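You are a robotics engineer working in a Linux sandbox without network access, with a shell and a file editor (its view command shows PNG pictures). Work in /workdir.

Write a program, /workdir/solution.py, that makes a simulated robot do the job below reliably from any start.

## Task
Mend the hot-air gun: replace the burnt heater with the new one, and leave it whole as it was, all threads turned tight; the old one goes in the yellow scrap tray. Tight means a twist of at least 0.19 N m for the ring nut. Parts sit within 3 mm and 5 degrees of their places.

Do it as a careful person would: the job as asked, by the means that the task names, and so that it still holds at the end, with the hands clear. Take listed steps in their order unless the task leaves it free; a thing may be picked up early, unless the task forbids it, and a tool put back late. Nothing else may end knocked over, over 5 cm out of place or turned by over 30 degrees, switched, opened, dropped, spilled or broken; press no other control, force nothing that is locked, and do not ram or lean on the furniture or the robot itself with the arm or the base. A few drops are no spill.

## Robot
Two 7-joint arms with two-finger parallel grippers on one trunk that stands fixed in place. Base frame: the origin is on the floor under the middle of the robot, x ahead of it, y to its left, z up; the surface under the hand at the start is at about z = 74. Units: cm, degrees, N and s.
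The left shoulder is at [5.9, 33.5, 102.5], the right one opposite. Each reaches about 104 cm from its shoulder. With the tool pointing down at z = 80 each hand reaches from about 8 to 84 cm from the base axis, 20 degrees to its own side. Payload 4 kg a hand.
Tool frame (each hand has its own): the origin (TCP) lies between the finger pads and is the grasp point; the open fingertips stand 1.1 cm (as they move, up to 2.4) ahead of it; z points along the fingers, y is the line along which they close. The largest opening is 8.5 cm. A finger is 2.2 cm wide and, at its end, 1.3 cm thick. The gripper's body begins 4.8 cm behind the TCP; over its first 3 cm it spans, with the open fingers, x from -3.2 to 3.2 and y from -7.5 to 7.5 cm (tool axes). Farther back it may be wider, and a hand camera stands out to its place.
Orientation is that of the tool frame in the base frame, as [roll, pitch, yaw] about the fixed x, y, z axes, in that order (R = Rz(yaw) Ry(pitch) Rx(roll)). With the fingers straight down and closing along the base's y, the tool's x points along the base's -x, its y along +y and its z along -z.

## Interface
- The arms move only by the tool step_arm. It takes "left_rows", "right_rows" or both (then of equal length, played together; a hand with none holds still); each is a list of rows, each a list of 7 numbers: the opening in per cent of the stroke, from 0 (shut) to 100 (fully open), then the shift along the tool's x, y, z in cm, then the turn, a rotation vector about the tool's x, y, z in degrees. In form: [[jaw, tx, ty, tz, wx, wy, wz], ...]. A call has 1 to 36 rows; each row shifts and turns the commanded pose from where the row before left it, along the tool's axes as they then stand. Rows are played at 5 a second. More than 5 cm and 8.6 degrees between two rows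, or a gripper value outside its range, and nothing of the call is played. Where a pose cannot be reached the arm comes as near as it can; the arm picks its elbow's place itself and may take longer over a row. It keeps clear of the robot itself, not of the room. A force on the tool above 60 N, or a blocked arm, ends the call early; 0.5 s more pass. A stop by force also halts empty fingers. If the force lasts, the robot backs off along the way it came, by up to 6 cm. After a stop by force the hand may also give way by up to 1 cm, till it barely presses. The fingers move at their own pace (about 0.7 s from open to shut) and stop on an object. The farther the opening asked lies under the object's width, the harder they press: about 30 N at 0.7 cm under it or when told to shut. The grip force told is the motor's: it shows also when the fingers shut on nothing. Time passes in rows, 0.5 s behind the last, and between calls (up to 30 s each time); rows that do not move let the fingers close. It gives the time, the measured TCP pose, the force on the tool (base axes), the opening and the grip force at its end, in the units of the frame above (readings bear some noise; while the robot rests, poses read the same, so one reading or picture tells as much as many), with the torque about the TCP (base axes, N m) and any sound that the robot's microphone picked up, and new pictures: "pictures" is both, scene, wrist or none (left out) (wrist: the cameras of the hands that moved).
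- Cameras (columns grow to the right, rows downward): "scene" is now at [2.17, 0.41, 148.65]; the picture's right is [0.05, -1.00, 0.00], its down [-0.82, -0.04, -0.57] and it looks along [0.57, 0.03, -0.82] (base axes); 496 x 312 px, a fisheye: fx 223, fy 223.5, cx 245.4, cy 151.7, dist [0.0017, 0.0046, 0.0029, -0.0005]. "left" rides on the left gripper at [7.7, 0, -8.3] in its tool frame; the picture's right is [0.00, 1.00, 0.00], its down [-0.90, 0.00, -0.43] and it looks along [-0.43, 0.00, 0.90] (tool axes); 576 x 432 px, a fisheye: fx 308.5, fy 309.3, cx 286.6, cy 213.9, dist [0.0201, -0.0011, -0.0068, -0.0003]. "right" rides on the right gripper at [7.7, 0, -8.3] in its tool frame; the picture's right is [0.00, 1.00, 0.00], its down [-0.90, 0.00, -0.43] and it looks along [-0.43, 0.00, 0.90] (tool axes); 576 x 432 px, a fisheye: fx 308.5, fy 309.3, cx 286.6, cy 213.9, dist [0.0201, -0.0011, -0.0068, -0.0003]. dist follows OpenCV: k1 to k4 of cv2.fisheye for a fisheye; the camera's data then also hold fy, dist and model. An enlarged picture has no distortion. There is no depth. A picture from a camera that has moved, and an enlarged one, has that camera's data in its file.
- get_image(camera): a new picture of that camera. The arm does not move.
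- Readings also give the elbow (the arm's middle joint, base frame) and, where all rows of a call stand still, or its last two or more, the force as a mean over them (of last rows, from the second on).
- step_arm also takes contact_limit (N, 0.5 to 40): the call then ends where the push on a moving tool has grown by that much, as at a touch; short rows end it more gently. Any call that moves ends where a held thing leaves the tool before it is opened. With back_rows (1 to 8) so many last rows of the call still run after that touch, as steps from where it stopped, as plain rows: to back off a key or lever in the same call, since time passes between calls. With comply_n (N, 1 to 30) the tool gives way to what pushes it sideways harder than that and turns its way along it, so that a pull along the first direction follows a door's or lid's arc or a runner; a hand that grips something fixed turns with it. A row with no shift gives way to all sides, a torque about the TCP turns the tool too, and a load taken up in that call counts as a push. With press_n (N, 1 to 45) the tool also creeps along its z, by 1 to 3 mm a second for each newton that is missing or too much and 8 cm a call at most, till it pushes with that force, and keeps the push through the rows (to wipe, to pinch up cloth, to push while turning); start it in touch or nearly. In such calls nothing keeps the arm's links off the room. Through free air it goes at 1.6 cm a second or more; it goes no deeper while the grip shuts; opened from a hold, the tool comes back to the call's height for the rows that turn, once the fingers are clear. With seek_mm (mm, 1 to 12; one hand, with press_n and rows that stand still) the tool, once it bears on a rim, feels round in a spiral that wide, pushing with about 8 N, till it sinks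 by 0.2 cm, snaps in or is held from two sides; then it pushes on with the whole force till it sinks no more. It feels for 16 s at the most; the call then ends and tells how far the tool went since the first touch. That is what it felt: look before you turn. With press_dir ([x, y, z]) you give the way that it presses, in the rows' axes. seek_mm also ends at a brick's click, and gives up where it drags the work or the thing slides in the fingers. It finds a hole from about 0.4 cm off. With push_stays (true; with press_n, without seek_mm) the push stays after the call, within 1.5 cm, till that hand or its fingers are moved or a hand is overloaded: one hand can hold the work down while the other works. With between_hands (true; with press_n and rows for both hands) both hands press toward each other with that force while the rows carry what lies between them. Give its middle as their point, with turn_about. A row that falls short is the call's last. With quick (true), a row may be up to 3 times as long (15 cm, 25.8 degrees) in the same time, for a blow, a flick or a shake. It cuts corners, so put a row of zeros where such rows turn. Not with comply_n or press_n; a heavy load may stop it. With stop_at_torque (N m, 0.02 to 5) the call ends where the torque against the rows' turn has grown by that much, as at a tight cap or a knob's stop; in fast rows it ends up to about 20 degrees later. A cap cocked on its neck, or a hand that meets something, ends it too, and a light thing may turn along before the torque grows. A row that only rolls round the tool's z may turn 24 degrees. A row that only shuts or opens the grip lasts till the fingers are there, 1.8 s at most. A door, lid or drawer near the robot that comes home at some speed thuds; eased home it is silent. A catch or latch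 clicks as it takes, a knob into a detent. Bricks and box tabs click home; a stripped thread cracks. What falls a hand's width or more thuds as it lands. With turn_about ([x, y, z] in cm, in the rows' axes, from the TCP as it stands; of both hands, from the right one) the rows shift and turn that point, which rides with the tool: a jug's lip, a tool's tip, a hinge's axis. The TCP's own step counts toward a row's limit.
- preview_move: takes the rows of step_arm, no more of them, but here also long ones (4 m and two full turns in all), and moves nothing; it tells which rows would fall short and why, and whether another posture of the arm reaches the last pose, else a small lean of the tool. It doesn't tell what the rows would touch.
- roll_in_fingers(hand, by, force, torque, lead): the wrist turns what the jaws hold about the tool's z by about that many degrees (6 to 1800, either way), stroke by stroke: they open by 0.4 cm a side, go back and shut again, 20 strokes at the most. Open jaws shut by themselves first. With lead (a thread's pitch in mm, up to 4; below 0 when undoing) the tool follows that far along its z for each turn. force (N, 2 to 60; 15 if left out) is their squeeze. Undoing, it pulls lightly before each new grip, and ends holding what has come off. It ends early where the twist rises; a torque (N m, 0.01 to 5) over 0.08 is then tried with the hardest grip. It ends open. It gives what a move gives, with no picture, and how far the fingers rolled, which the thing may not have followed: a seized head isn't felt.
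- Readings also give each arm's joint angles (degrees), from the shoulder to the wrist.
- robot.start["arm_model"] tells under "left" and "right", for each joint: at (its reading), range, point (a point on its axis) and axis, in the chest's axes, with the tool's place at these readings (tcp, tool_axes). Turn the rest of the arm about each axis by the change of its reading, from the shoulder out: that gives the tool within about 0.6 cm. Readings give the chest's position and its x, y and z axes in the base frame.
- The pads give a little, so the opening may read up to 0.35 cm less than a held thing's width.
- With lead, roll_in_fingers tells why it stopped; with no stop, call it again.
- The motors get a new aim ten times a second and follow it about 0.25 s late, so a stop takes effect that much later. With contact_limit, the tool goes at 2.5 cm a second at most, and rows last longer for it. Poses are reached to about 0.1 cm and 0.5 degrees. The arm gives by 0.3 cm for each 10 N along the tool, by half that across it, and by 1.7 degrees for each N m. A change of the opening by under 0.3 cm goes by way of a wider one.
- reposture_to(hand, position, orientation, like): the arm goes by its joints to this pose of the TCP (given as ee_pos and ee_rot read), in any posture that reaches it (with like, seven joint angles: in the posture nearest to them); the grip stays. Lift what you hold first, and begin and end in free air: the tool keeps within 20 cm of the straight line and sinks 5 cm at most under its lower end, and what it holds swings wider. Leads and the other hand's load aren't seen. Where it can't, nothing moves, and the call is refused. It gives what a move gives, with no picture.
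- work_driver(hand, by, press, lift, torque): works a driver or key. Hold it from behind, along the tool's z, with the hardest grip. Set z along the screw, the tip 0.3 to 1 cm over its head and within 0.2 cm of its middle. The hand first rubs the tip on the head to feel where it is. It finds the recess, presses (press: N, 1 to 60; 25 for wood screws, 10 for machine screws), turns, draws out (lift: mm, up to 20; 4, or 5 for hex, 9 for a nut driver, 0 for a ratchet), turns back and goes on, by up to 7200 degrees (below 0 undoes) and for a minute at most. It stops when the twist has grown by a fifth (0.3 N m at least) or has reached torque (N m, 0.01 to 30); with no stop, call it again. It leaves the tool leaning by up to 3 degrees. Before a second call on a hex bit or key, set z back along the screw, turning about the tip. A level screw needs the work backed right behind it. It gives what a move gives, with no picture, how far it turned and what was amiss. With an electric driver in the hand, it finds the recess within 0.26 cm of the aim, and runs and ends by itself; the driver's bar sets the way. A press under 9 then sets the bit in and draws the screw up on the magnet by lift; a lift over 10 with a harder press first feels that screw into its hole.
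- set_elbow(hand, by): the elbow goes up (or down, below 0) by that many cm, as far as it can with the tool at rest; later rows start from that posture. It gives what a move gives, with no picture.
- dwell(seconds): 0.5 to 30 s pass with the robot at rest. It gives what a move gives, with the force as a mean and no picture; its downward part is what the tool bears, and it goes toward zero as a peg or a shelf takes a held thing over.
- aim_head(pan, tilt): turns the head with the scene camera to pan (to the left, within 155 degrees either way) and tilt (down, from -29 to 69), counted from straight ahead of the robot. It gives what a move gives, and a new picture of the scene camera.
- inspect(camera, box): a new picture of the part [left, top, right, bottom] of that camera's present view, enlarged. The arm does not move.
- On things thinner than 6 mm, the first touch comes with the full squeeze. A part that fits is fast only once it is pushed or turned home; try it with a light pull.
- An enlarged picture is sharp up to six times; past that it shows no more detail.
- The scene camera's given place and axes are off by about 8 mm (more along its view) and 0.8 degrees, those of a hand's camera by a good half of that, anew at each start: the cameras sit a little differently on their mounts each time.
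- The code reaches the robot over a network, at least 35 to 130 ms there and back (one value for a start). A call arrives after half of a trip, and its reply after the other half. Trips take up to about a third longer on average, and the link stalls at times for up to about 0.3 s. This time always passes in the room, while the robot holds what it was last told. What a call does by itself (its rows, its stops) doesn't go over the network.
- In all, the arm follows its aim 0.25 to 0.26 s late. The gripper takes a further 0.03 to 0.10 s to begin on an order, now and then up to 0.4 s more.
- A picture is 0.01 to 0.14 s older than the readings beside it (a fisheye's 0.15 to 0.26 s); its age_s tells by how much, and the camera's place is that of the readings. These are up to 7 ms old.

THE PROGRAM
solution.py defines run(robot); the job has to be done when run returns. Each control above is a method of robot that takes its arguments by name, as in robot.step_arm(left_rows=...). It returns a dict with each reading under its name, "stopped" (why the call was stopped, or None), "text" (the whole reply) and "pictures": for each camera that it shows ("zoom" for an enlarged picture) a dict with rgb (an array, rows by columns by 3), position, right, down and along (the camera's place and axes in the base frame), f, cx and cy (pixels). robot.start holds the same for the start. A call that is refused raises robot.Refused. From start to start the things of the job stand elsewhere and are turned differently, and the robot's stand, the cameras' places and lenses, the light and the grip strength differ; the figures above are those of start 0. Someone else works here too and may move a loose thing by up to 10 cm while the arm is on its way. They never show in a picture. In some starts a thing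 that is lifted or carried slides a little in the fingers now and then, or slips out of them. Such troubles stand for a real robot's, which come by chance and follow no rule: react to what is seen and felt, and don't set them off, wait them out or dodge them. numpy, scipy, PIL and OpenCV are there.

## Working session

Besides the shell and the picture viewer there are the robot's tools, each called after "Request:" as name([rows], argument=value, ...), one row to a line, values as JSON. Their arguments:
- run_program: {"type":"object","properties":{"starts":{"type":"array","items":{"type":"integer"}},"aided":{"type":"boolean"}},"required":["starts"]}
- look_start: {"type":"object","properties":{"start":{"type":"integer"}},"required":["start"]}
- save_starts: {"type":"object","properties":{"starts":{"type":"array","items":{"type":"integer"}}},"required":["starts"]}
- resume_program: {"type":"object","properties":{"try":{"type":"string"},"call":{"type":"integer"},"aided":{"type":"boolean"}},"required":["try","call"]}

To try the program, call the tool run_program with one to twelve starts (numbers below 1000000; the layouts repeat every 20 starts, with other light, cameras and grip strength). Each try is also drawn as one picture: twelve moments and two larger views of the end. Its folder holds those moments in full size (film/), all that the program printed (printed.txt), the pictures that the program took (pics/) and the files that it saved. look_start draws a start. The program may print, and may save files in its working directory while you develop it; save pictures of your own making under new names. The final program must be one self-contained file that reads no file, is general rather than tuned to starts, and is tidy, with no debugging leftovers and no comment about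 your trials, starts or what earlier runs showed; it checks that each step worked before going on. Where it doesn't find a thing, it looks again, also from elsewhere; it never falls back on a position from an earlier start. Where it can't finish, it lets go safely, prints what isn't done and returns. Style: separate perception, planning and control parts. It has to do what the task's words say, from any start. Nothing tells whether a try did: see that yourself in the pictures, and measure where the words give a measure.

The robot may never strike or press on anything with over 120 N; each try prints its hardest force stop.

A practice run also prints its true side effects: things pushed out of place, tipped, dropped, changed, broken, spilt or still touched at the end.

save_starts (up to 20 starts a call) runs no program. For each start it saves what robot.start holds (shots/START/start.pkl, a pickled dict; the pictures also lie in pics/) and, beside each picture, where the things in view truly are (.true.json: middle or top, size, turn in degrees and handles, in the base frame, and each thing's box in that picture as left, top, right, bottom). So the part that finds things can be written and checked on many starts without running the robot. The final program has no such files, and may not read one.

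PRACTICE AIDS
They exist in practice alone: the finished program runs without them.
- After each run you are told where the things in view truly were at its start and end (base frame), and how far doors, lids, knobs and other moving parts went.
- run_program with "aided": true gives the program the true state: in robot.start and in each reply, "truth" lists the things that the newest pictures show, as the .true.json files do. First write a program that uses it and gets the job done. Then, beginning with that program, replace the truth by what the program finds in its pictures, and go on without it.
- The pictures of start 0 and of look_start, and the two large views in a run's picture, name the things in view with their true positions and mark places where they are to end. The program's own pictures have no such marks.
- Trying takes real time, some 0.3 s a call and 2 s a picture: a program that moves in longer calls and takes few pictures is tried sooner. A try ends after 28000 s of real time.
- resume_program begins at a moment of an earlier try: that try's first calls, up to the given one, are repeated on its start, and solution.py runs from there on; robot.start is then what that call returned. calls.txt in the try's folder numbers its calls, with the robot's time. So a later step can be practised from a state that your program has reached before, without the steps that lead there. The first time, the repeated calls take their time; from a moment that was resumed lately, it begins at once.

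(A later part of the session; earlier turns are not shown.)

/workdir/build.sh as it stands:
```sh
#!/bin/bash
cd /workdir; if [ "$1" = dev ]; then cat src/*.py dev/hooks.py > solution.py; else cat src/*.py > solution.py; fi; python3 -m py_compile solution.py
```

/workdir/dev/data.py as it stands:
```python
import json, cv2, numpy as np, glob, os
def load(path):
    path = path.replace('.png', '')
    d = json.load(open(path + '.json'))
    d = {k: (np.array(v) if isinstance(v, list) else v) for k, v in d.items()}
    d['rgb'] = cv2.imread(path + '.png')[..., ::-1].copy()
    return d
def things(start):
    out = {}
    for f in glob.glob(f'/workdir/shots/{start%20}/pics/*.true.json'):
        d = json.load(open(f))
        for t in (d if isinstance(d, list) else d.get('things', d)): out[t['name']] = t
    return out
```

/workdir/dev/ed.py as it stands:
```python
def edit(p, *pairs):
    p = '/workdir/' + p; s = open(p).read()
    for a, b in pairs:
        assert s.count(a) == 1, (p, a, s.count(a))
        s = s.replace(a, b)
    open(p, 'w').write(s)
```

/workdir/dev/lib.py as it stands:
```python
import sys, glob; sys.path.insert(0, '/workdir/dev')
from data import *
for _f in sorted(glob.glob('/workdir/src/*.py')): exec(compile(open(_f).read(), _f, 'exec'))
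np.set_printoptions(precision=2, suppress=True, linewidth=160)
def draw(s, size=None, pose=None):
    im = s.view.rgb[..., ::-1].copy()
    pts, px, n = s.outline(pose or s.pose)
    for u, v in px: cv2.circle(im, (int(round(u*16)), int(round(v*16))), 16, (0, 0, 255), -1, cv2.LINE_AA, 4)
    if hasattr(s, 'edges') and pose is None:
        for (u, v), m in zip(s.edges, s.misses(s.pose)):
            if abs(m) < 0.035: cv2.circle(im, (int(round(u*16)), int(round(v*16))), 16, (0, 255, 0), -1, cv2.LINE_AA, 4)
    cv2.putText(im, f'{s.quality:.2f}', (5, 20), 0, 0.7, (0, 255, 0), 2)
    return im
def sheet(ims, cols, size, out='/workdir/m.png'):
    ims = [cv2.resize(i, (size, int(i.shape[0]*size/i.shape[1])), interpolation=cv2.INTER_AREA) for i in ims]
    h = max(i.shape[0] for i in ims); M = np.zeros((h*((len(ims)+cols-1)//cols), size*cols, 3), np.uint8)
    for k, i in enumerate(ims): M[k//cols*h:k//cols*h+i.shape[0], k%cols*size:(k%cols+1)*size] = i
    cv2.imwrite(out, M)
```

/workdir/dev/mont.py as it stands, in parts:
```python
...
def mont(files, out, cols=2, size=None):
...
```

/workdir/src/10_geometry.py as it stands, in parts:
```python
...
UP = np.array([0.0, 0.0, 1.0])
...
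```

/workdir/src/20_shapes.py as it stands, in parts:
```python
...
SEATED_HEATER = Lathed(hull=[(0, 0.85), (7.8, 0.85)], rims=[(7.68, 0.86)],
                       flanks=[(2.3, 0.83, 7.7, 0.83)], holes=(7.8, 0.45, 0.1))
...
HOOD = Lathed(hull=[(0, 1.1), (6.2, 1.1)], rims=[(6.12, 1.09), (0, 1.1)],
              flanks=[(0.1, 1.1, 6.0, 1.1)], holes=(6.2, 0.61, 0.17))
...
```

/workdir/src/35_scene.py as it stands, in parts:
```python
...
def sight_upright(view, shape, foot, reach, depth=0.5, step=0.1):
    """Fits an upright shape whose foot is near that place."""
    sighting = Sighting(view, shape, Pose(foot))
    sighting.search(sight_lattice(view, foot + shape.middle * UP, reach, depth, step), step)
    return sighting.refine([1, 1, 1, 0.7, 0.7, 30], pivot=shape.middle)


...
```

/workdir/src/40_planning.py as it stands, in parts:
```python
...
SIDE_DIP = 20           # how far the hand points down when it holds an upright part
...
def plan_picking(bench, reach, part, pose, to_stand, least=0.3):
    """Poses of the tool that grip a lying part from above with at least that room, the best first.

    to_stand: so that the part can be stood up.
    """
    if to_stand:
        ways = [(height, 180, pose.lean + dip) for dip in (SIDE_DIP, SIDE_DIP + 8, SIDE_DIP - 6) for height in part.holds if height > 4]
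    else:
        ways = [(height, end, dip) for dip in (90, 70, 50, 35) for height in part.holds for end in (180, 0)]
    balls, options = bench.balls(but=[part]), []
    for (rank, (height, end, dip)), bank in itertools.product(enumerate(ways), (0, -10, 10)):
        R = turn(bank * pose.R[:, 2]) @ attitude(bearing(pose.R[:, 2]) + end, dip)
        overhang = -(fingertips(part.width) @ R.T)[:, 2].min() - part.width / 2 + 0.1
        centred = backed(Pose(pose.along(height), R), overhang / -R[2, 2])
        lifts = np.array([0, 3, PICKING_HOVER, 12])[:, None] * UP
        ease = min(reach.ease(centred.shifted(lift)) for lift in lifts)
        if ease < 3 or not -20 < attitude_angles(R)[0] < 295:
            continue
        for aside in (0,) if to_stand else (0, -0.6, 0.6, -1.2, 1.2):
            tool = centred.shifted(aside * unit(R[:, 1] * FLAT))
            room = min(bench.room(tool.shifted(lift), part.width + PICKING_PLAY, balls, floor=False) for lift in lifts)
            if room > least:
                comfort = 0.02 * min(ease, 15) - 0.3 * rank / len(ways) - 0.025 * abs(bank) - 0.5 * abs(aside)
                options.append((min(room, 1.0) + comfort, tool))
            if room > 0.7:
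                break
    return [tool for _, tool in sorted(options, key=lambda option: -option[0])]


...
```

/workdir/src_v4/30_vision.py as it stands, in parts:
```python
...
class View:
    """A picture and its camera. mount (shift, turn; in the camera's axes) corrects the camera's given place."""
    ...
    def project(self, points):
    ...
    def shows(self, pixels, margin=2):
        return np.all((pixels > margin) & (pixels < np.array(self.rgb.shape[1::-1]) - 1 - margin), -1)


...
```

```bash
cd /workdir; python3 - <<'E'
import sys; sys.path.insert(0,'dev')
from ed import edit
edit('src/40_planning.py', ("""        ways = [(height, 180, pose.lean + dip) for dip in (SIDE_DIP, SIDE_DIP + 8, SIDE_DIP - 6) for height in part.holds if height > 4]
""","""        dips = (SIDE_DIP, SIDE_DIP + 8, SIDE_DIP - 6)
        ways = [(height, 180, pose.lean + dip) for dip in dips for height in part.holds if height > 4]
"""))
E
./build.sh; cp solution.py keep/plain_047.py; grep -n "truth\|open(\|import " solution.py; diff keep/plain_038.py solution.py | head -220; grep -n -B6 -A12 "stand where" runs/046_start8/log.txt | cut -c1-170 | head -80
```

```text
6:import contextlib
7:import itertools
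9:import cv2
10:import numpy as np
11:from scipy.optimize import least_squares
12:from scipy.spatial.transform import Rotation
1044c1044,1045
<         ways = [(height, 180, pose.lean + dip) for dip in (SIDE_DIP, SIDE_DIP + 8, SIDE_DIP - 6) for height in part.holds if height > 4]
---
>         dips = (SIDE_DIP, SIDE_DIP + 8, SIDE_DIP - 6)
>         ways = [(height, 180, pose.lean + dip) for dip in dips for height in part.holds if height > 4]
1305a1307
>         self.nut_undone = False         # whether the nut has been turned off its thread
1801,1802c1803,1805
<     def undo_nut(self, angle):
<         hand, (low, high) = self.hand, self.swing
---
>     def turn_nut(self, *angles):
>         """Turns the nut by these angles, stroke by stroke; an angle over 0 undoes it."""
>         hand = self.hand
1804,1809c1807,1814
<         for _ in range(int(np.ceil(angle / (high - low)))):
<             self.regrip_nut(low)
<             hand.play(glide(hand.aim, self.at_nut(high), swing=8.5))
<             if hand.torque[2] < -DRAGGING_TORQUE:
<                 self.leave_nut()
<                 self.go_to_nut()
---
>         for angle in angles:
>             start, end = self.swing if angle > 0 else self.swing[::-1]
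>             for _ in range(int(np.ceil(angle / (end - start)))):
>                 self.regrip_nut(start)
>                 hand.play(glide(hand.aim, self.at_nut(end), swing=8.5))
>                 if abs(hand.torque[2]) > DRAGGING_TORQUE:
>                     self.leave_nut()
>                     self.go_to_nut()
1811a1817,1824
>     def undo_nut(self):
>         """Turns the nut off its thread. One that was off before may have caught there, so it is first turned on a little."""
>         if self.nut_undone:
>             self.turn_nut(-70, 300)
>         else:
>             self.turn_nut(360 * NUT_TRAVEL / THREAD_PITCH + 90)
>         self.nut_undone = True
> 
1830,1831c1843,1844
<     def barrel_is_free(self):
<         """Lifts the held barrel a little and looks whether the handle stays behind."""
---
>     def raise_barrel(self, height, step):
>         """Lifts the held barrel. True if the handle stays behind."""
1833,1834c1846,1847
<         self.move(self.hand.aim.shifted(1.2 * UP), step=0.4)
<         return np.linalg.norm(self.see_ribs() - before) < 0.5
---
>         self.move(self.hand.aim.shifted(height * UP), step=step)
>         return np.linalg.norm(self.see_ribs() - before) < 0.4
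1836,1837c1849,1850
<     def raise_barrel(self, height):
<         """Lifts the barrel, and wiggles it as long as the mica hood is wedged in it. True if the hood is down then.
---
>     def shed_hood(self):
>         """Wiggles the lifted barrel as long as the mica hood is wedged in it. True if the hood is down then.
1841,1846c1854,1855
<         neck, stage = self.bench.neck, self.hand.aim.shifted(height * UP)
<         for poses in [glide(self.hand.aim, stage, 0.8) + [stage]] + 4 * list(plan_wiggles(stage)):
<             self.hand.play(poses)
<             self.feel_hold()
<             if hood_is_down(self.cameras.close_from_head([neck], 5), neck):
<                 return True
---
>         neck, wiggles = self.bench.neck, 4 * list(plan_wiggles(self.hand.aim))
>         while not hood_is_down(self.cameras.close_from_head([neck], 5), neck):
1848,1850c1857,1861
<             if grip_height(self.held) > BARREL_SET.grip + 1.2:
<                 break
<         return False
---
>             if not wiggles or grip_height(self.held) > BARREL_SET.grip + 1.2:
>                 return False
>             self.hand.play(wiggles.pop(0))
>             self.feel_hold()
>         return True
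1855,1856c1866,1867
<         for angle in (360 * NUT_TRAVEL / THREAD_PITCH + 90, 200, 200, 200, 200):
<             self.undo_nut(angle)
---
>         for _ in range(6):
>             self.undo_nut()
1859c1870
<             if self.barrel_is_free() and self.raise_barrel(3.2) and self.raise_barrel(4.0):
---
>             if self.raise_barrel(1.7, 0.4) and all(self.raise_barrel(height, 0.8) and self.shed_hood() for height in (2.7, 4.0)):
1901c1912
<             self.undo_nut(360)
---
>             self.turn_nut(360)
44-[141 301] PROVOKED 2.7 0.47 2.61
45-[143 302]   ribs [ 0.57 -0.08  0.  ]
46-[143 302] raise 2.7 False
47-[144 304]    !step_arm row 6 contact [53.44, -7.48, 96.38] [-0.7, 0.2, 0.9] 2.61
48-[145 305] lower 3.08
49-[148 308]   see steel barrel err [ 0.09 -0.19  1.71] tilt 0.5/0 q 0.31 off [ 0.07 -0.2  -1.53]
50:[148 308] DROPPED the barrel doesn't stand where it was put
51:dropped: the barrel doesn't stand where it was put
52-[153 316]   see steel barrel err [ 0.04 -0.12  0.16] tilt 0.4/0 q 0.91 off [-0.01 -0.08  0.07]
53-[154 316]     fused steel barrel err [0.04 0.01 0.24] tilt 0.4/0 q2 0.75 by [0.01 0.14 0.08]
54-[156 318]   see steel barrel err [ 0.09 -0.1   0.14] tilt 0.4/0 q 0.93 off [ 0.04 -0.12 -0.1 ]
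55-[157 318]     fused steel barrel err [ 0.09 -0.    0.19] tilt 0.4/0 q2 0.75 by [0.01 0.11 0.05]
56-[157 318] recover_from_gun True [53.57 -0.82 95.83] [88. 20. -0.] q [-31.  73. -73.  96.  -8.  30.  93.] elbow [ 40.  55. 115.]
57-[157 318] recover  [53.57 -0.82 95.83] [88. 20. -0.] q [-31.  73. -73.  96.  -8.  30.  93.] elbow [ 40.  55. 115.]
58-[159 320]   see steel barrel err [ 0.09 -0.13  0.11] tilt 0.4/0 q 0.93 off [-0.01 -0.15 -0.08]
59-[160 320]     fused steel barrel err [ 0.1  -0.    0.18] tilt 0.4/0 q2 0.75 by [0.01 0.14 0.07]
60-[180 376] twist 0.03
61-[183 381] undo_nut  [53.67  0.08 92.06] [88. 20. -0.] q [-32.  76. -71.  97.  -7.  29.  96.] elbow [ 40.  55. 113.]
62-[185 382]   see steel barrel err [ 0.15 -0.09  0.11] tilt 0.4/0 q 0.94 off [-0.05 -0.2  -0.07]
63-[186 382]     fused steel barrel err [0.15 0.03 0.16] tilt 0.4/0 q2 0.72 by [0.01 0.14 0.05]
```

Request:
run_program(starts=[122,124,125,126,127,128,129,130,131,132,133,134])

```text
start 122: the program ran to its end; ended at 515 s after 259 calls; force stops 0; side effects: none; picture: runs/047_start122/film.png
truly, at the start (base frame, cm): new heater middle [45.3, 4.5, 79.2], turned -90.0 degrees; steel barrel middle [53.3, -7.5, 92.4], turned -90.0 degrees; air nozzle middle [53.3, -7.5, 97.0], turned -90.0 degrees; ring nut middle [53.3, -7.5, 89.0], turned -90.0 degrees; scrap yellow top [42.3, -5.9, 75.3], turned -176.0 degrees; hot-air gun handle middle [53.3, -7.5, 82.0], turned -90.0 degrees; yellow scrap tray middle [42.3, -5.9, 76.1], turned -176.0 degrees; hot-air gun board middle [52.3, -7.5, 76.5], turned -90.0 degrees
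truly, at the end (base frame, cm): new heater middle [53.3, -7.5, 90.7], turned -91.0 degrees; mica hood middle [53.4, -7.5, 91.7], turned -89.0 degrees; steel barrel middle [53.3, -7.5, 92.4], turned -89.0 degrees; heat shield ring middle [53.4, -7.5, 89.3], turned -97.0 degrees; air nozzle middle [53.3, -7.5, 97.0], turned -89.0 degrees; ring nut middle [53.3, -7.5, 89.0], turned 25.0 degrees; burnt heater middle [42.0, -5.8, 76.2], turned -86.0 degrees; scrap yellow top [42.3, -5.9, 75.3], turned -176.0 degrees; hot-air gun handle middle [53.3, -7.5, 82.0], turned -92.0 degrees; yellow scrap tray middle [42.3, -5.9, 76.1], turned -176.0 degrees; hot-air gun board middle [52.3, -7.5, 76.5], turned -90.0 degrees; hot-air gun leaflet middle [82.5, 8.5, 87.3], turned -86.0 degrees
The gun is mended.

start 124: the program ran to its end; ended at 581 s after 280 calls; force stops 0; side effects: none; picture: runs/047_start124/film.png
truly, at the start (base frame, cm): new heater middle [55.3, 9.5, 79.2], turned -90.0 degrees; steel barrel middle [63.3, -2.5, 92.4], turned -90.0 degrees; air nozzle middle [63.3, -2.5, 97.0], turned -90.0 degrees; ring nut middle [63.3, -2.5, 89.0], turned -90.0 degrees; scrap yellow top [54.7, -15.3, 75.3], turned -90.0 degrees
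truly, at the end (base frame, cm): steel barrel middle [63.4, -2.5, 92.4], turned -89.0 degrees; heat shield ring middle [63.4, -2.5, 89.3], turned -89.0 degrees; air nozzle middle [63.4, -2.5, 97.0], turned -89.0 degrees; ring nut middle [63.3, -2.5, 89.0], turned 32.0 degrees; burnt heater middle [54.7, -15.3, 76.2], turned -179.0 degrees; scrap yellow top [54.7, -15.3, 75.3], turned -90.0 degrees; hot-air gun handle middle [63.3, -2.5, 82.0], turned -92.0 degrees; hot-air gun board middle [62.3, -2.5, 76.5], turned -90.0 degrees; hot-air gun leaflet middle [91.3, 19.1, 87.3], turned -89.0 degrees
The gun is mended.

start 125: the program ran to its end; ended at 547 s after 251 calls; force stops 0; side effects: none; picture: runs/047_start125/film.png
truly, at the start (base frame, cm): new heater middle [45.3, 4.5, 79.2], turned -90.0 degrees; steel barrel middle [53.3, -7.5, 92.4], turned -90.0 degrees; air nozzle middle [53.3, -7.5, 97.0], turned -90.0 degrees; ring nut middle [53.3, -7.5, 89.0], turned -90.0 degrees; scrap yellow top [62.2, -6.7, 75.3], turned 81.0 degrees; hot-air gun handle middle [53.3, -7.5, 82.0], turned -90.0 degrees
truly, at the end (base frame, cm): new heater middle [53.3, -7.5, 90.7], turned -95.0 degrees; mica hood middle [53.3, -7.5, 91.7], turned -84.0 degrees; steel barrel middle [53.3, -7.5, 92.4], turned -92.0 degrees; heat shield ring middle [53.3, -7.6, 89.3], turned -98.0 degrees; air nozzle middle [53.3, -7.5, 97.0], turned -92.0 degrees; ring nut middle [53.3, -7.5, 89.0], turned 26.0 degrees; burnt heater middle [62.4, -6.0, 76.2], turned 171.0 degrees; scrap yellow top [62.2, -6.7, 75.3], turned 82.0 degrees; hot-air gun handle middle [53.3, -7.5, 82.0], turned -92.0 degrees; hot-air gun board middle [52.3, -7.5, 76.5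], turned -90.0 degrees; yellow scrap tray middle [62.2, -6.7, 76.1], turned 82.0 degrees; hot-air gun leaflet middle [84.2, 16.3, 87.3], turned -100.0 degrees
The gun is mended.

start 126: the program ran to its end; ended at 536 s after 257 calls; force stops 0; side effects: none; picture: runs/047_start126/film.png
truly, at the start (base frame, cm): new heater middle [50.3, 14.5, 79.2], turned -90.0 degrees; steel barrel middle [58.3, 2.5, 92.4], turned -90.0 degrees; air nozzle middle [58.3, 2.5, 97.0], turned -90.0 degrees; ring nut middle [58.3, 2.5, 89.0], turned -90.0 degrees; scrap yellow top [43.6, 6.9, 75.3], turned 22.0 degrees; hot-air gun handle middle [58.3, 2.5, 82.0], turned -90.0 degrees; yellow scrap tray middle [43.6, 6.9, 76.1], turned 22.0 degrees; hot-air gun board middle [57.3, 2.5, 76.5], turned -90.0 degrees
truly, at the end (base frame, cm): new heater middle [58.3, 2.5, 90.7], turned -93.0 degrees; mica hood middle [58.3, 2.5, 91.7], turned -90.0 degrees; steel barrel middle [58.3, 2.5, 92.4], turned -92.0 degrees; heat shield ring middle [58.3, 2.5, 89.3], turned -94.0 degrees; air nozzle middle [58.3, 2.5, 97.0], turned -92.0 degrees; ring nut middle [58.3, 2.5, 89.0], turned 21.0 degrees; burnt heater middle [41.8, 8.9, 75.9], turned -108.0 degrees; scrap yellow top [43.4, 6.9, 75.3], turned 23.0 degrees; hot-air gun handle middle [58.3, 2.5, 82.0], turned -92.0 degrees; yellow scrap tray middle [43.3, 6.9, 76.1], turned 23.0 degrees; hot-air gun board middle [57.3, 2.5, 76.5], turned -90.0 degrees
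The gun is mended.

start 127: the program ran to its end; ended at 551 s after 289 calls; force stops 0; side effects: none; picture: runs/047_start127/film.png
truly, at the start (base frame, cm): new heater middle [40.3, 14.5, 79.2], turned -90.0 degrees; steel barrel middle [48.3, 2.5, 92.4], turned -90.0 degrees; air nozzle middle [48.3, 2.5, 97.0], turned -90.0 degrees; ring nut middle [48.3, 2.5, 89.0], turned -90.0 degrees; scrap yellow top [56.9, 2.9, 75.3], turned 104.0 degrees; hot-air gun handle middle [48.3, 2.5, 82.0], turned -90.0 degrees; hot-air gun board middle [47.3, 2.5, 76.5], turned -90.0 degrees; yellow scrap tray middle [56.9, 2.9, 76.1], turned 104.0 degrees
truly, at the end (base frame, cm): new heater middle [48.3, 2.5, 90.7], turned -88.0 degrees; mica hood middle [48.3, 2.5, 91.7], turned -79.0 degrees; steel barrel middle [48.4, 2.5, 92.4], turned -89.0 degrees; heat shield ring middle [48.4, 2.4, 89.3], turned -69.0 degrees; air nozzle middle [48.4, 2.5, 97.0], turned -89.0 degrees; ring nut middle [48.3, 2.5, 89.0], turned 22.0 degrees; burnt heater middle [57.2, 2.2, 76.2], turned 15.0 degrees; scrap yellow top [56.9, 2.9, 75.3], turned 104.0 degrees; hot-air gun handle middle [48.3, 2.5, 82.0], turned -92.0 degrees; hot-air gun board middle [47.3, 2.5, 76.5], turned -90.0 degrees; yellow scrap tray middle [56.9, 2.9, 76.1], turned 104.0 degrees; hot-air gun leaflet middle [80.6, 24.5, 87.3], turned -88.0 degrees
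The gun is mended.

start 128: the program ran to its end; ended at 547 s after 265 calls; force stops 0; side effects: none; picture: runs/047_start128/film.png
truly, at the start (base frame, cm): new heater middle [45.3, 4.5, 79.2], turned -90.0 degrees; steel barrel middle [53.3, -7.5, 92.4], turned -90.0 degrees; air nozzle middle [53.3, -7.5, 97.0], turned -90.0 degrees; ring nut middle [53.3, -7.5, 89.0], turned -90.0 degrees; scrap yellow top [42.5, -5.4, 75.3], turned 80.0 degrees; hot-air gun handle middle [53.3, -7.5, 82.0], turned -90.0 degrees; yellow scrap tray middle [42.5, -5.4, 76.1], turned 80.0 degrees; hot-air gun board middle [52.3, -7.5, 76.5], turned -90.0 degrees
truly, at the end (base frame, cm): new heater middle [53.3, -7.5, 90.7], turned -92.0 degrees; mica hood middle [53.3, -7.5, 91.7], turned -91.0 degrees; steel barrel middle [53.3, -7.5, 92.4], turned -92.0 degrees; heat shield ring middle [53.3, -7.5, 89.3], turned -99.0 degrees; air nozzle middle [53.3, -7.5, 97.0], turned -92.0 degrees; ring nut middle [53.3, -7.5, 89.0], turned 13.0 degrees; burnt heater middle [42.7, -5.3, 76.2], turned -9.0 degrees; scrap yellow top [42.5, -5.4, 75.3], turned 80.0 degrees; hot-air gun handle middle [53.3, -7.5, 82.0], turned -92.0 degrees; hot-air gun leaflet middle [77.6, 6.5, 87.3], turned -90.0 degrees; yellow scrap tray middle [42.5, -5.4, 76.1], turned 80.0 degrees; hot-air gun board middle [52.3, -7.5, 76.5], turned -90.0 degrees
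The gun is mended.

start 129: the program ran to its end; ended at 514 s after 255 calls; force stops 0; side effects: none; picture: runs/047_start129/film.png
truly, at the start (base frame, cm): new heater middle [45.3, 9.5, 79.2], turned -90.0 degrees; steel barrel middle [53.3, -2.5, 92.4], turned -90.0 degrees; air nozzle middle [53.3, -2.5, 97.0], turned -90.0 degrees; ring nut middle [53.3, -2.5, 89.0], turned -90.0 degrees; scrap yellow top [62.8, 0.5, 75.3], turned -84.0 degrees; hot-air gun handle middle [53.3, -2.5, 82.0], turned -90.0 degrees; hot-air gun board middle [52.3, -2.5, 76.5], turned -90.0 degrees; yellow scrap tray middle [62.8, 0.5, 76.1], turned -84.0 degrees
truly, at the end (base frame, cm): new heater middle [53.3, -2.5, 90.7], turned -93.0 degrees; mica hood middle [53.3, -2.5, 91.7], turned -90.0 degrees; steel barrel middle [53.3, -2.5, 92.4], turned -92.0 degrees; heat shield ring middle [53.3, -2.5, 89.3], turned -103.0 degrees; air nozzle middle [53.3, -2.5, 97.0], turned -92.0 degrees; ring nut middle [53.3, -2.5, 89.0], turned 27.0 degrees; burnt heater middle [61.1, 0.5, 76.2], turned 9.0 degrees; scrap yellow top [62.8, 0.5, 75.3], turned -84.0 degrees; hot-air gun handle middle [53.3, -2.5, 82.0], turned -92.0 degrees; yellow scrap tray middle [62.8, 0.5, 76.1], turned -84.0 degrees; hot-air gun board middle [52.3, -2.5, 76.5], turned -90.0 degrees; hot-air gun leaflet middle [83.6, 21.7, 87.3], turned -96.0 degrees
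The gun is mended.

start 130: the program ran to its end; ended at 498 s after 251 calls; force stops 0; side effects: none; picture: runs/047_start130/film.png
truly, at the start (base frame, cm): new heater middle [45.3, 14.5, 79.2], turned -90.0 degrees; steel barrel middle [53.3, 2.5, 92.4], turned -90.0 degrees; air nozzle middle [53.3, 2.5, 97.0], turned -90.0 degrees; ring nut middle [53.3, 2.5, 89.0], turned -90.0 degrees; scrap yellow top [44.7, -10.3, 75.3], turned -90.0 degrees; yellow scrap tray middle [44.7, -10.3, 76.1], turned -90.0 degrees; hot-air gun handle middle [53.3, 2.5, 82.0], turned -90.0 degrees
truly, at the end (base frame, cm): new heater middle [53.3, 2.5, 90.7], turned -92.0 degrees; mica hood middle [53.4, 2.5, 91.7], turned -90.0 degrees; steel barrel middle [53.4, 2.5, 92.4], turned -88.0 degrees; heat shield ring middle [53.4, 2.5, 89.3], turned -98.0 degrees; air nozzle middle [53.4, 2.5, 97.0], turned -88.0 degrees; ring nut middle [53.3, 2.5, 89.0], turned 22.0 degrees; burnt heater middle [44.4, -10.0, 76.1], turned 1.0 degrees; scrap yellow top [44.7, -10.3, 75.3], turned -90.0 degrees; hot-air gun handle middle [53.3, 2.5, 82.0], turned -91.0 degrees; hot-air gun board middle [52.3, 2.5, 76.5], turned -90.0 degrees; hot-air gun leaflet middle [84.4, 19.5, 87.3], turned -97.0 degrees
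The gun is mended.

start 131: the program ran to its end; ended at 490 s after 251 calls; force stops 0; side effects: none; picture: runs/047_start131/film.png
truly, at the start (base frame, cm): new heater middle [45.3, 14.5, 79.2], turned -90.0 degrees; steel barrel middle [53.3, 2.5, 92.4], turned -90.0 degrees; air nozzle middle [53.3, 2.5, 97.0], turned -90.0 degrees; ring nut middle [53.3, 2.5, 89.0], turned -90.0 degrees; scrap yellow top [44.7, -10.3, 75.3], turned -90.0 degrees
truly, at the end (base frame, cm): new heater middle [53.3, 2.5, 90.7], turned -91.0 degrees; steel barrel middle [53.4, 2.5, 92.4], turned -90.0 degrees; heat shield ring middle [53.4, 2.5, 89.3], turned -90.0 degrees; air nozzle middle [53.4, 2.5, 97.0], turned -90.0 degrees; ring nut middle [53.3, 2.5, 89.0], turned 28.0 degrees; burnt heater middle [44.7, -10.4, 76.2], turned 1.0 degrees; scrap yellow top [44.7, -10.3, 75.3], turned -90.0 degrees; hot-air gun handle middle [53.3, 2.5, 82.0], turned -92.0 degrees; hot-air gun board middle [52.3, 2.5, 76.5], turned -90.0 degrees; hot-air gun leaflet middle [82.3, 16.2, 87.3], turned -97.0 degrees
The gun is mended.

start 132: the program ran to its end; ended at 556 s after 293 calls; force stops 0; side effects: none; picture: runs/047_start132/film.png
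truly, at the start (base frame, cm): new heater middle [40.3, 14.5, 79.2], turned -90.0 degrees; steel barrel middle [48.3, 2.5, 92.4], turned -90.0 degrees; air nozzle middle [48.3, 2.5, 97.0], turned -90.0 degrees; ring nut middle [48.3, 2.5, 89.0], turned -90.0 degrees; scrap yellow top [56.4, -0.1, 75.3], turned -83.0 degrees; hot-air gun handle middle [48.3, 2.5, 82.0], turned -90.0 degrees
truly, at the end (base frame, cm): mica hood middle [48.3, 2.5, 91.7], turned -61.0 degrees; steel barrel middle [48.3, 2.5, 92.4], turned -92.0 degrees; heat shield ring middle [48.3, 2.5, 89.3], turned -78.0 degrees; air nozzle middle [48.3, 2.5, 97.0], turned -92.0 degrees; ring nut middle [48.3, 2.5, 89.0], turned -1.0 degrees; burnt heater middle [56.7, -0.6, 76.1], turned -171.0 degrees; scrap yellow top [56.4, -0.1, 75.3], turned -83.0 degrees; hot-air gun handle middle [48.3, 2.5, 82.0], turned -92.0 degrees; hot-air gun board middle [47.3, 2.5, 76.5], turned -90.0 degrees; hot-air gun leaflet middle [74.6, 27.5, 87.3], turned -89.0 degrees; yellow scrap tray middle [56.4, -0.1, 76.1], turned -83.0 degrees
The gun is mended.

start 133: the program ran to its end; ended at 537 s after 257 calls; force stops 0; side effects: none; picture: runs/047_start133/film.png
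truly, at the start (base frame, cm): new heater middle [50.3, 14.5, 79.2], turned -90.0 degrees; steel barrel middle [58.3, 2.5, 92.4], turned -90.0 degrees; air nozzle middle [58.3, 2.5, 97.0], turned -90.0 degrees; ring nut middle [58.3, 2.5, 89.0], turned -90.0 degrees; scrap yellow top [47.2, 1.7, 75.3], turned -51.0 degrees; hot-air gun handle middle [58.3, 2.5, 82.0], turned -90.0 degrees; yellow scrap tray middle [47.2, 1.7, 76.1], turned -51.0 degrees
truly, at the end (base frame, cm): mica hood middle [58.3, 2.4, 91.7], turned -89.0 degrees; steel barrel middle [58.3, 2.5, 92.4], turned -92.0 degrees; heat shield ring middle [58.3, 2.5, 89.3], turned -92.0 degrees; air nozzle middle [58.3, 2.5, 97.0], turned -92.0 degrees; ring nut middle [58.3, 2.5, 89.0], turned 20.0 degrees; burnt heater middle [49.0, 3.0, 76.2], turned -140.0 degrees; scrap yellow top [47.2, 1.7, 75.3], turned -51.0 degrees; hot-air gun handle middle [58.3, 2.5, 82.0], turned -92.0 degrees; hot-air gun board middle [57.3, 2.5, 76.5], turned -90.0 degrees; yellow scrap tray middle [47.2, 1.7, 76.1], turned -51.0 degrees; hot-air gun leaflet middle [84.6, 27.4, 87.3], turned -87.0 degrees
The gun is mended.

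start 134: the program ran to its end; ended at 517 s after 255 calls; force stops 0; side effects: none; picture: runs/047_start134/film.png
truly, at the start (base frame, cm): new heater middle [45.3, 4.5, 79.2], turned -90.0 degrees; steel barrel middle [53.3, -7.5, 92.4], turned -90.0 degrees; air nozzle middle [53.3, -7.5, 97.0], turned -90.0 degrees; ring nut middle [53.3, -7.5, 89.0], turned -90.0 degrees; scrap yellow top [62.7, -8.3, 75.3], turned 100.0 degrees; hot-air gun handle middle [53.3, -7.5, 82.0], turned -90.0 degrees; hot-air gun board middle [52.3, -7.5, 76.5], turned -90.0 degrees; yellow scrap tray middle [62.7, -8.3, 76.1], turned 100.0 degrees
truly, at the end (base frame, cm): new heater middle [53.2, -7.5, 90.7], turned -90.0 degrees; mica hood middle [53.3, -7.5, 91.7], turned -82.0 degrees; steel barrel middle [53.3, -7.5, 92.4], turned -80.0 degrees; heat shield ring middle [53.3, -7.5, 89.3], turned -89.0 degrees; air nozzle middle [53.3, -7.5, 97.0], turned -80.0 degrees; ring nut middle [53.3, -7.5, 89.0], turned 40.0 degrees; burnt heater middle [61.8, -7.9, 76.2], turned 15.0 degrees; scrap yellow top [62.7, -8.3, 75.3], turned 100.0 degrees; hot-air gun handle middle [53.3, -7.5, 82.0], turned -91.0 degrees; hot-air gun board middle [52.3, -7.5, 76.5], turned -90.0 degrees; yellow scrap tray middle [62.7, -8.3, 76.1], turned 100.0 degrees
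The gun is mended.
```

View /workdir/runs/047_start126/film.png

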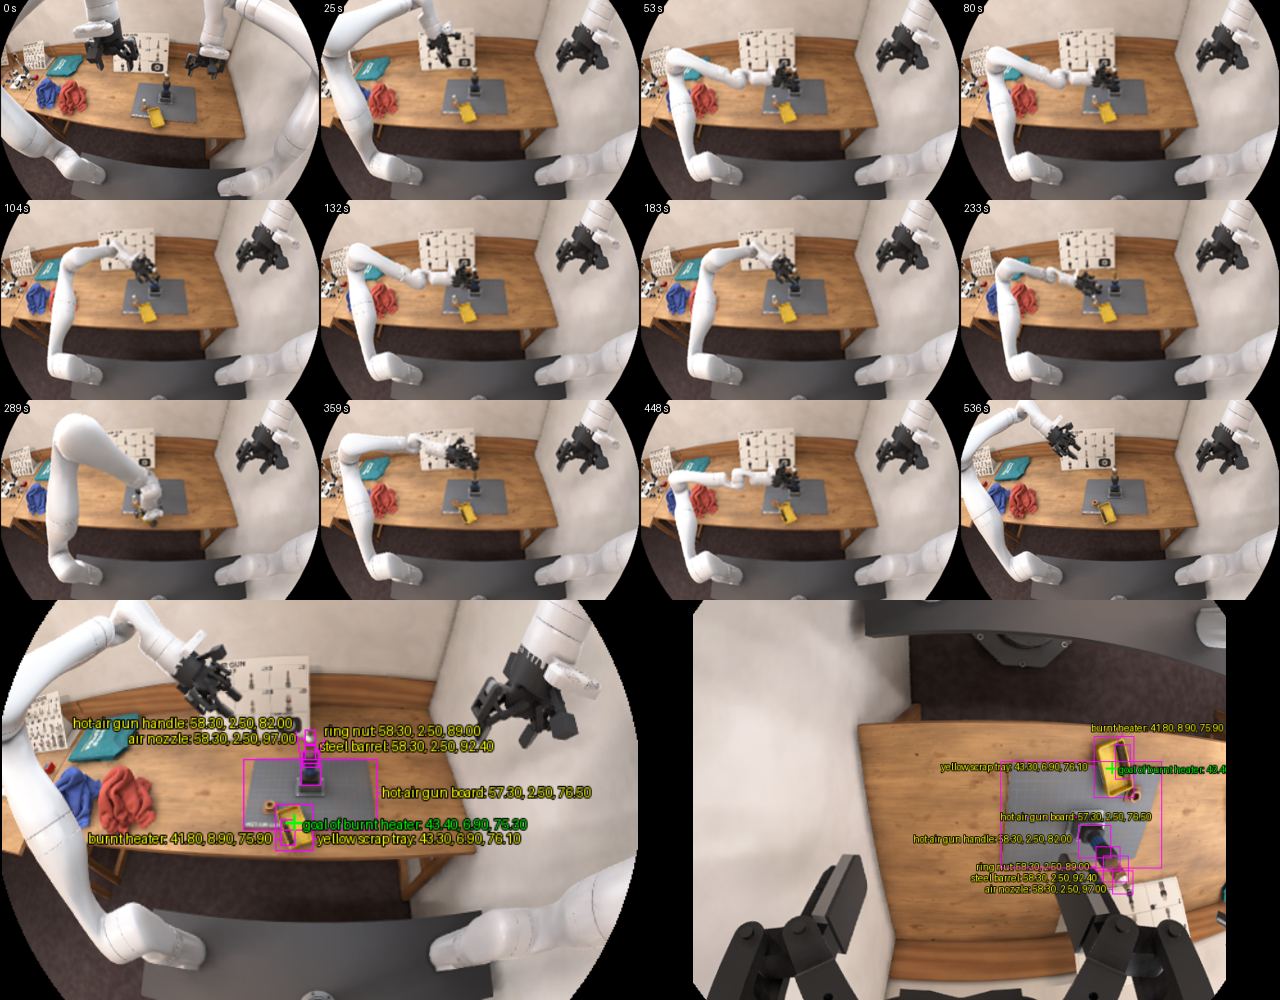

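```bash
cd /workdir; ls runs/047_start126 runs/047_start126/film; ls runs/047_start126/pics | tr '\n' ' '; echo; cat dev/mont.py; cat dev/t_end.py; sed -n 283,352p src/60_job.py
```

```text
runs/047_start126:
calls.txt
film
film.png
pics
printed.txt
solution.py

runs/047_start126/film:
00_0s.png
01_25s.png
02_53s.png
03_80s.png
04_104s.png
05_132s.png
06_183s.png
07_233s.png
08_289s.png
09_359s.png
10_448s.png
11_536s.png
000_left.json 000_left.png 000_right.json 000_right.png 000_scene.json 000_scene.png 002_scene.json 002_scene.png 003_zoom.json 003_zoom.png 004_zoom.json 004_zoom.png 008_left.json 008_left.png 009_zoom.json 009_zoom.png 012_left.json 012_left.png 013_zoom.json 013_zoom.png 015_left.json 015_left.png 016_zoom.json 016_zoom.png 020_zoom.json 020_zoom.png 022_zoom.json 022_zoom.png 023_zoom.json 023_zoom.png 025_zoom.json 025_zoom.png 028_zoom.json 028_zoom.png 029_zoom.json 029_zoom.png 105_zoom.json 105_zoom.png 106_zoom.json 106_zoom.png 109_zoom.json 109_zoom.png 112_zoom.json 112_zoom.png 113_zoom.json 113_zoom.png 115_zoom.json 115_zoom.png 116_zoom.json 116_zoom.png 117_zoom.json 117_zoom.png 119_zoom.json 119_zoom.png 120_zoom.json 120_zoom.png 122_zoom.json 122_zoom.png 123_zoom.json 123_zoom.png 125_zoom.json 125_zoom.png 132_zoom.json 132_zoom.png 134_zoom.json 134_zoom.png 135_zoom.json 135_zoom.png 140_zoom.json 140_zoom.png 141_zoom.json 141_zoom.png 143_zoom.json 143_zoom.png 150_zoom.json 150_zoom.png 152_zoom.json 152_zoom.png 153_zoom.json 153_zoom.png 157_zoom.json 157_zoom.png 158_zoom.json 158_zoom.png 162_zoom.json 162_zoom.png 163_left.json 163_left.png 170_left.json 170_left.png 172_zoom.json 172_zoom.png 173_zoom.json 173_zoom.png 174_zoom.json 174_zoom.png 176_zoom.json 176_zoom.png 181_zoom.json 181_zoom.png 183_zoom.json 183_zoom.png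 184_zoom.json 184_zoom.png 185_zoom.json 185_zoom.png 191_zoom.json 191_zoom.png 192_zoom.json 192_zoom.png 195_zoom.json 195_zoom.png 199_zoom.json 199_zoom.png 201_zoom.json 201_zoom.png 202_zoom.json 202_zoom.png 203_zoom.json 203_zoom.png 210_zoom.json 210_zoom.png 211_zoom.json 211_zoom.png 213_zoom.json 213_zoom.png 217_zoom.json 217_zoom.png 219_zoom.json 219_zoom.png 220_zoom.json 220_zoom.png 222_zoom.json 222_zoom.png 228_zoom.json 228_zoom.png 229_zoom.json 229_zoom.png 231_zoom.json 231_zoom.png 232_zoom.json 232_zoom.png 298_zoom.json 298_zoom.png 
import sys, cv2, numpy as np, os
def mont(files, out, cols=2, size=None):
    ims=[cv2.imread(f) for f in files]
    if size: ims=[cv2.resize(i,(size,int(i.shape[0]*size/i.shape[1])),interpolation=cv2.INTER_AREA) for i in ims]
    h=max(i.shape[0] for i in ims); w=max(i.shape[1] for i in ims)
    rows=(len(ims)+cols-1)//cols
    M=np.zeros((rows*h,cols*w,3),np.uint8)
    for k,i in enumerate(ims):
        i=i.copy(); cv2.putText(i,os.path.basename(files[k])[:-4],(4,14),0,0.45,(0,255,0),1)
        M[k//cols*h:k//cols*h+i.shape[0],k%cols*w:k%cols*w+i.shape[1]]=i
    cv2.imwrite(out,M)
if __name__=='__main__':
    cols=int(sys.argv[1]); size=int(sys.argv[2]) or None
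    mont(sys.argv[3:],'/workdir/m.png',cols,size)
from lib import *
import re
from mont import mont
out = []
for st in (87, 90, 91, 92, 96):
    d = f'/workdir/runs/038_start{st}/pics/'
    G = np.array([*things(st % 20)['ring nut']['centre'][:2], 88.6])
    zs = [f for f in sorted(glob.glob(d + '*zoom.png')) if load(f)['position'][2] < 125]
    best = {}
    for f in zs[len(zs) // 2:]:
        v = View(load(f))
        if not v.shows(v.project(G + 3 * UP), 10): continue
        for name, shape, foot in (('heater', SEATED_HEATER, G - 1.8 * UP), ('hood', HOOD, G)):
            s = sight_upright(v, shape, foot, 1.0, depth=1.2)
            if s.quality > 0.85 and np.linalg.norm(s.pose.p - foot) < 1.0: best[name] = f
    print(st, {k: v.split('/')[-1] for k, v in best.items()}, zs[-1].split('/')[-1])
    wide = sorted(glob.glob(d + '*left.png'))[-1]
    out += [wide, best['heater'], best['hood'], zs[-1]]
mont(out, '/workdir/m.png', 4, 260)
        for _ in range(4):
            spot, azimuth = plan_parking(self.bench, self.reach, part, self.usual, avoid)
            hover = (part.skirt + 1.8) * UP
            self.travel(placing(self.held, spot + hover + SLIDE_MARGIN * UP, azimuth))
            self.check_hold()
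            goal = placing(self.held, spot, azimuth)
            self.move(goal.shifted(hover))
            if abs(self.lower(goal)) < 0.45:
                self.turns[part] = azimuth - self.unturned
                self.let_stand()
                return
            avoid.append((spot, 4))
            self.lift(3)
        raise Failure(f"the {part.name} could not be set down")

    def fit(self):
        """Slides the held part down into or over what is on top of the gun, and lets go of it there."""
        part, hand, bench = self.part, self.hand, self.bench
        hover = (part.engage + part.skirt + 1.0) * UP
        azimuth, _ = self.approach(part, bench.neck + part.seat * UP, self.unturned)
        self.turns[part] = azimuth - self.unturned
        self.travel(placing(self.held, bench.neck + (part.seat + SLIDE_MARGIN) * UP + hover, azimuth))
        misses = []
        for _ in range(30):
            self.check_hold()
            self.watch_gun()
            home = bench.neck + part.seat * UP
            goal = placing(self.held, home + plan_probe(misses), azimuth)
            self.move(goal.shifted(hover), step=0.5)
            left = self.lower(goal)
            if 0.25 < left < part.engage - 0.7:
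                left = self.lower(Pose(hand.aim.p * FLAT + goal.p[2] * UP, hand.aim.R), force=6.0)
            if -0.45 < left < 0.25:
                return self.let_stand()
            misses.append(((hand.pose @ self.held).p - home) * FLAT)
            self.move(Pose(hand.aim.p * FLAT + (goal.p + hover)[2] * UP, hand.aim.R), step=1.0)
        raise Failure(f"the {part.name} doesn't go into its place")

    def discard(self):
        """Lays the held part down in the scrap tray."""
        part, hand, bench = self.part, self.hand, self.bench
        for attempt in range(6):
            goals = plan_laying(bench, self.reach, part, self.held)
            goal = next((goal for goal in goals if self.can_reach(goal, 12)), None)
            if goal is None:
                raise Failure("the hand can't get into the scrap tray")
            self.travel(goal.shifted(12 * UP))
            tray, held = bench.tray, self.held
            self.check_hold()
            self.find_tray([self.cameras.wide()])
            skew = (bearing(bench.tray.R[:, 0]) - bearing(tray.R[:, 0]) + 90) % 180 - 90
            slid = np.linalg.norm(self.held.along(part.shape.middle) - held.along(part.shape.middle))
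            if np.linalg.norm((bench.tray.p - tray.p) * FLAT) > 0.6 or abs(skew) > 5 or slid > 0.5 + 0.3 * attempt:
                continue
            goal = goal.shifted((bench.tray.p - tray.p) * FLAT)
            self.move(goal.shifted(3.5 * UP), step=1.5, contact_limit=5)
            if self.lower(goal.shifted(-0.6 * UP), force=2.0) < 1.2:
                self.let_go(part.width + LAYING_PLAY)
                del bench.places[part]
                self.move(hand.aim.shifted(14 * UP), step=1.5)
                if not tray_is_filled(self.cameras.wide(), bench.tray):
                    raise Dropped(part, "isn't in the tray")
                return
            self.move(goal.shifted(12 * UP))
        raise Failure(f"the {part.name} could not be laid in the tray")

    # ---------------------------------------------------------------- parts that have fallen
    def hover_over(self, part, pose, to_stand, blocked=()):
        """Brings the open hand over the best grasp of the lying part that is unlike the blocked ones. Gives it, or None."""
        gap = part.width + PICKING_PLAY
```

```bash
cd /workdir/dev; python3 - <<'E'
import glob
from mont import mont
import shutil,os
out=[]
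os.makedirs('/tmp/mm',exist_ok=True)
for st in [122]+list(range(124,135)):
    d=f'/workdir/runs/047_start{st}/pics/'
    f=sorted(glob.glob(d+'*left.png'))[-1]
    g=f'/tmp/mm/{st}.png'; shutil.copy(f,g); out.append(g)
mont(out,'/workdir/m.png',4,380)
mont(['/workdir/runs/047_start126/pics/163_left.png','/workdir/runs/047_start126/pics/170_left.png'],'/workdir/m2.png',2,None)
E
sed -n 155,175p /workdir/runs/047_start126/calls.txt | cut -c1-220
```

```text
155 317.0 s step_arm
156 318.0 s step_arm
157 319.8 s step_arm
158 319.8 s inspect
159 320.2 s inspect
160 323.2 s step_arm
161 323.2 s inspect
162 327.1 s step_arm
163 328.8 s step_arm
164 330.2 s step_arm
165 330.2 s inspect
166 333.9 s step_arm
167 333.9 s inspect
168 334.3 s inspect
169 334.7 s inspect
170 336.1 s step_arm
171 340.8 s step_arm
172 341.6 s step_arm
173 342.7 s step_arm
174 344.5 s step_arm
175 344.6 s inspect
```

View /workdir/m.png

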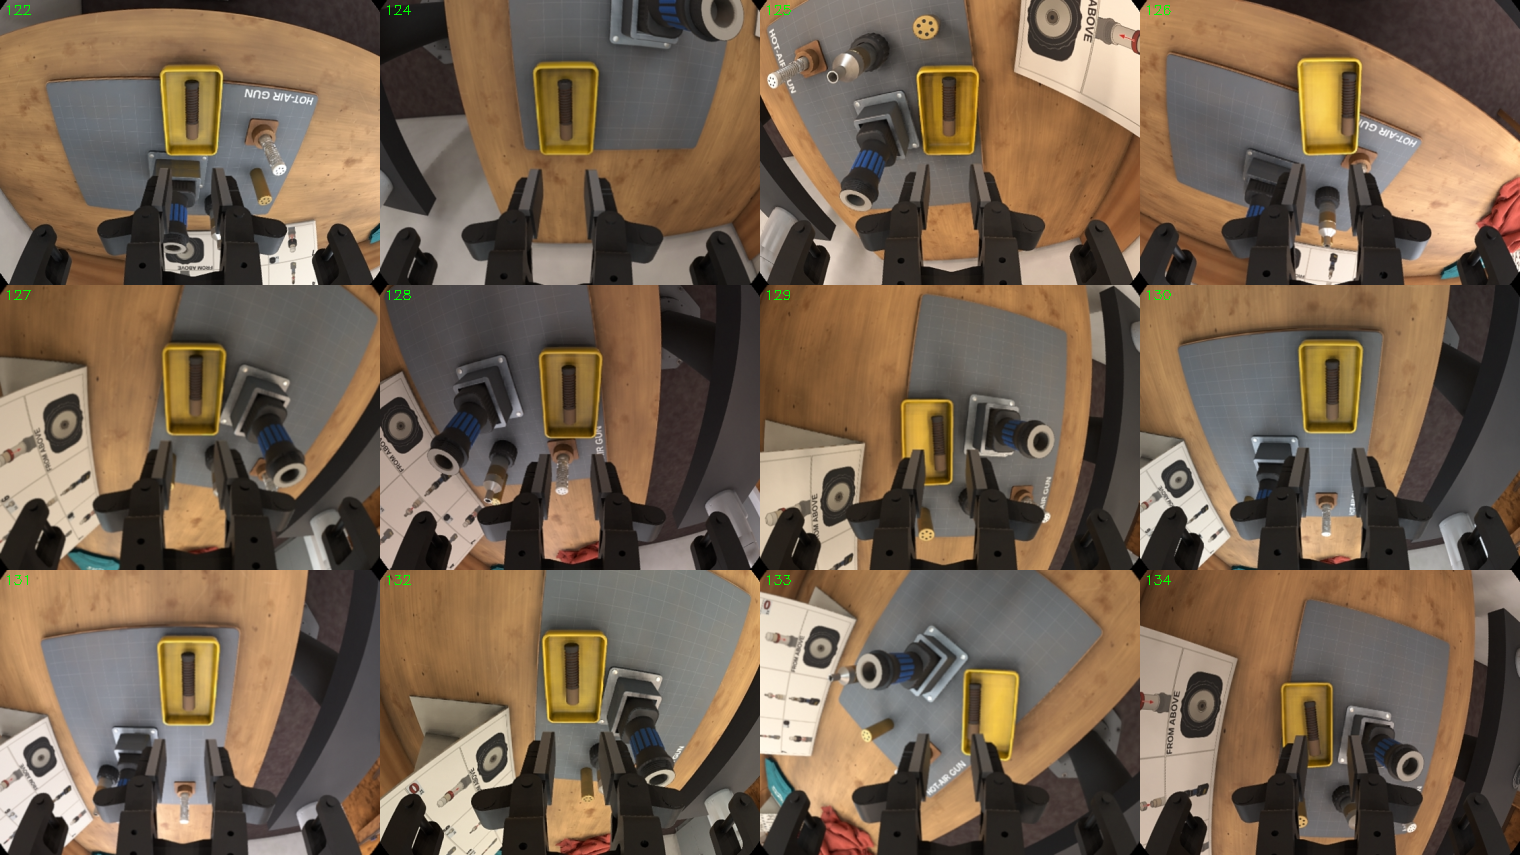

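View /workdir/m2.png

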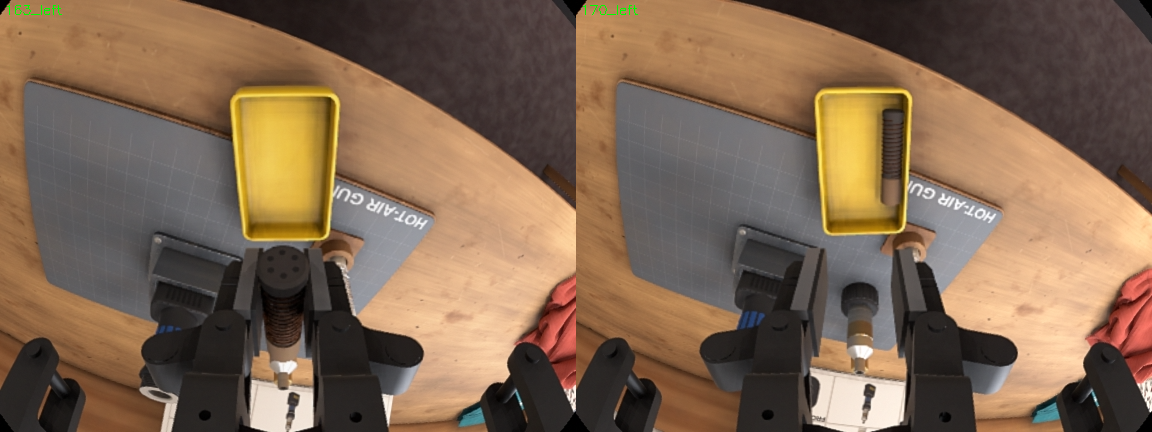

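```bash
cd /workdir/dev; sed -e 's/(87, 90, 91, 92, 96)/(124, 131, 132, 133)/; s/038_start/047_start/; s/out += \[wide, /out += [/; s/4, 260/6, 250/' t_end.py > t_end2.py; python3 t_end2.py; for s in 122 124 125 126 127 128 129 130 131 132 133 134; do echo $s $(grep -c . ../runs/047_start$s/calls.txt) $(cat ../runs/047_start$s/printed.txt); done
```

```text
124 {'heater': '192_zoom.png', 'hood': '217_zoom.png'} 321_zoom.png
131 {'heater': '189_zoom.png', 'hood': '208_zoom.png'} 290_zoom.png
132 {} 335_zoom.png
122 259 The gun is mended.
124 280 The gun is mended.
125 251 The gun is mended.
126 257 The gun is mended.
127 289 The gun is mended.
128 265 The gun is mended.
129 255 The gun is mended.
130 251 The gun is mended.
131 251 The gun is mended.
132 293 The gun is mended.
133 257 The gun is mended.
134 255 The gun is mended.Traceback (most recent call last):
  File "/workdir/dev/t_end2.py", line 18, in <module>
    out += [best['heater'], best['hood'], zs[-1]]
            ~~~~^^^^^^^^^^
KeyError: 'heater'
```

View /workdir/m.png

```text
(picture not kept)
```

```bash
cd /workdir/dev; cat > t_end2.py <<'E'
from lib import *
from mont import mont
import sys
run, out = sys.argv[1], []
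for arg in sys.argv[2:]:
    st, x, y = arg.split(',')
    d = f'/workdir/runs/{run}_start{st}/pics/'
    G = np.array([float(x), float(y), 88.6])
    print(st, 'layout says', things(int(st) % 20)['ring nut']['centre'][:2])
    zs = [f for f in sorted(glob.glob(d + '*zoom.png')) if load(f)['position'][2] < 125]
    best = {}
    for f in zs[len(zs) // 2:]:
        v = View(load(f))
        if not v.shows(v.project(G + 3 * UP), 10): continue
        for name, shape, foot in (('heater', SEATED_HEATER, G - 1.8 * UP), ('hood', HOOD, G)):
            s = sight_upright(v, shape, foot, 1.0, depth=1.2)
            if s.quality > 0.8 and np.linalg.norm(s.pose.p - foot) < 1.2: best[name] = f
    print(st, {k: v.split('/')[-1] for k, v in best.items()}, zs[-1].split('/')[-1])
    out += [best.get('heater', zs[0]), best.get('hood', zs[0]), zs[-1]]
mont(out, '/workdir/m.png', 6, 250)
E
python3 t_end2.py 047 124,63.3,-2.5 131,53.3,2.5 132,48.3,2.5 133,58.3,2.5
```

```text
124 layout says [63.3, -2.5]
124 {'heater': '192_zoom.png', 'hood': '217_zoom.png'} 321_zoom.png
131 layout says [53.3, 2.5]
131 {'heater': '189_zoom.png', 'hood': '208_zoom.png'} 290_zoom.png
132 layout says [48.3, 2.5]
132 {'heater': '178_zoom.png', 'hood': '235_zoom.png'} 335_zoom.png
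133 layout says [58.3, 2.5]
133 {'heater': '191_zoom.png', 'hood': '210_zoom.png'} 298_zoom.png
```

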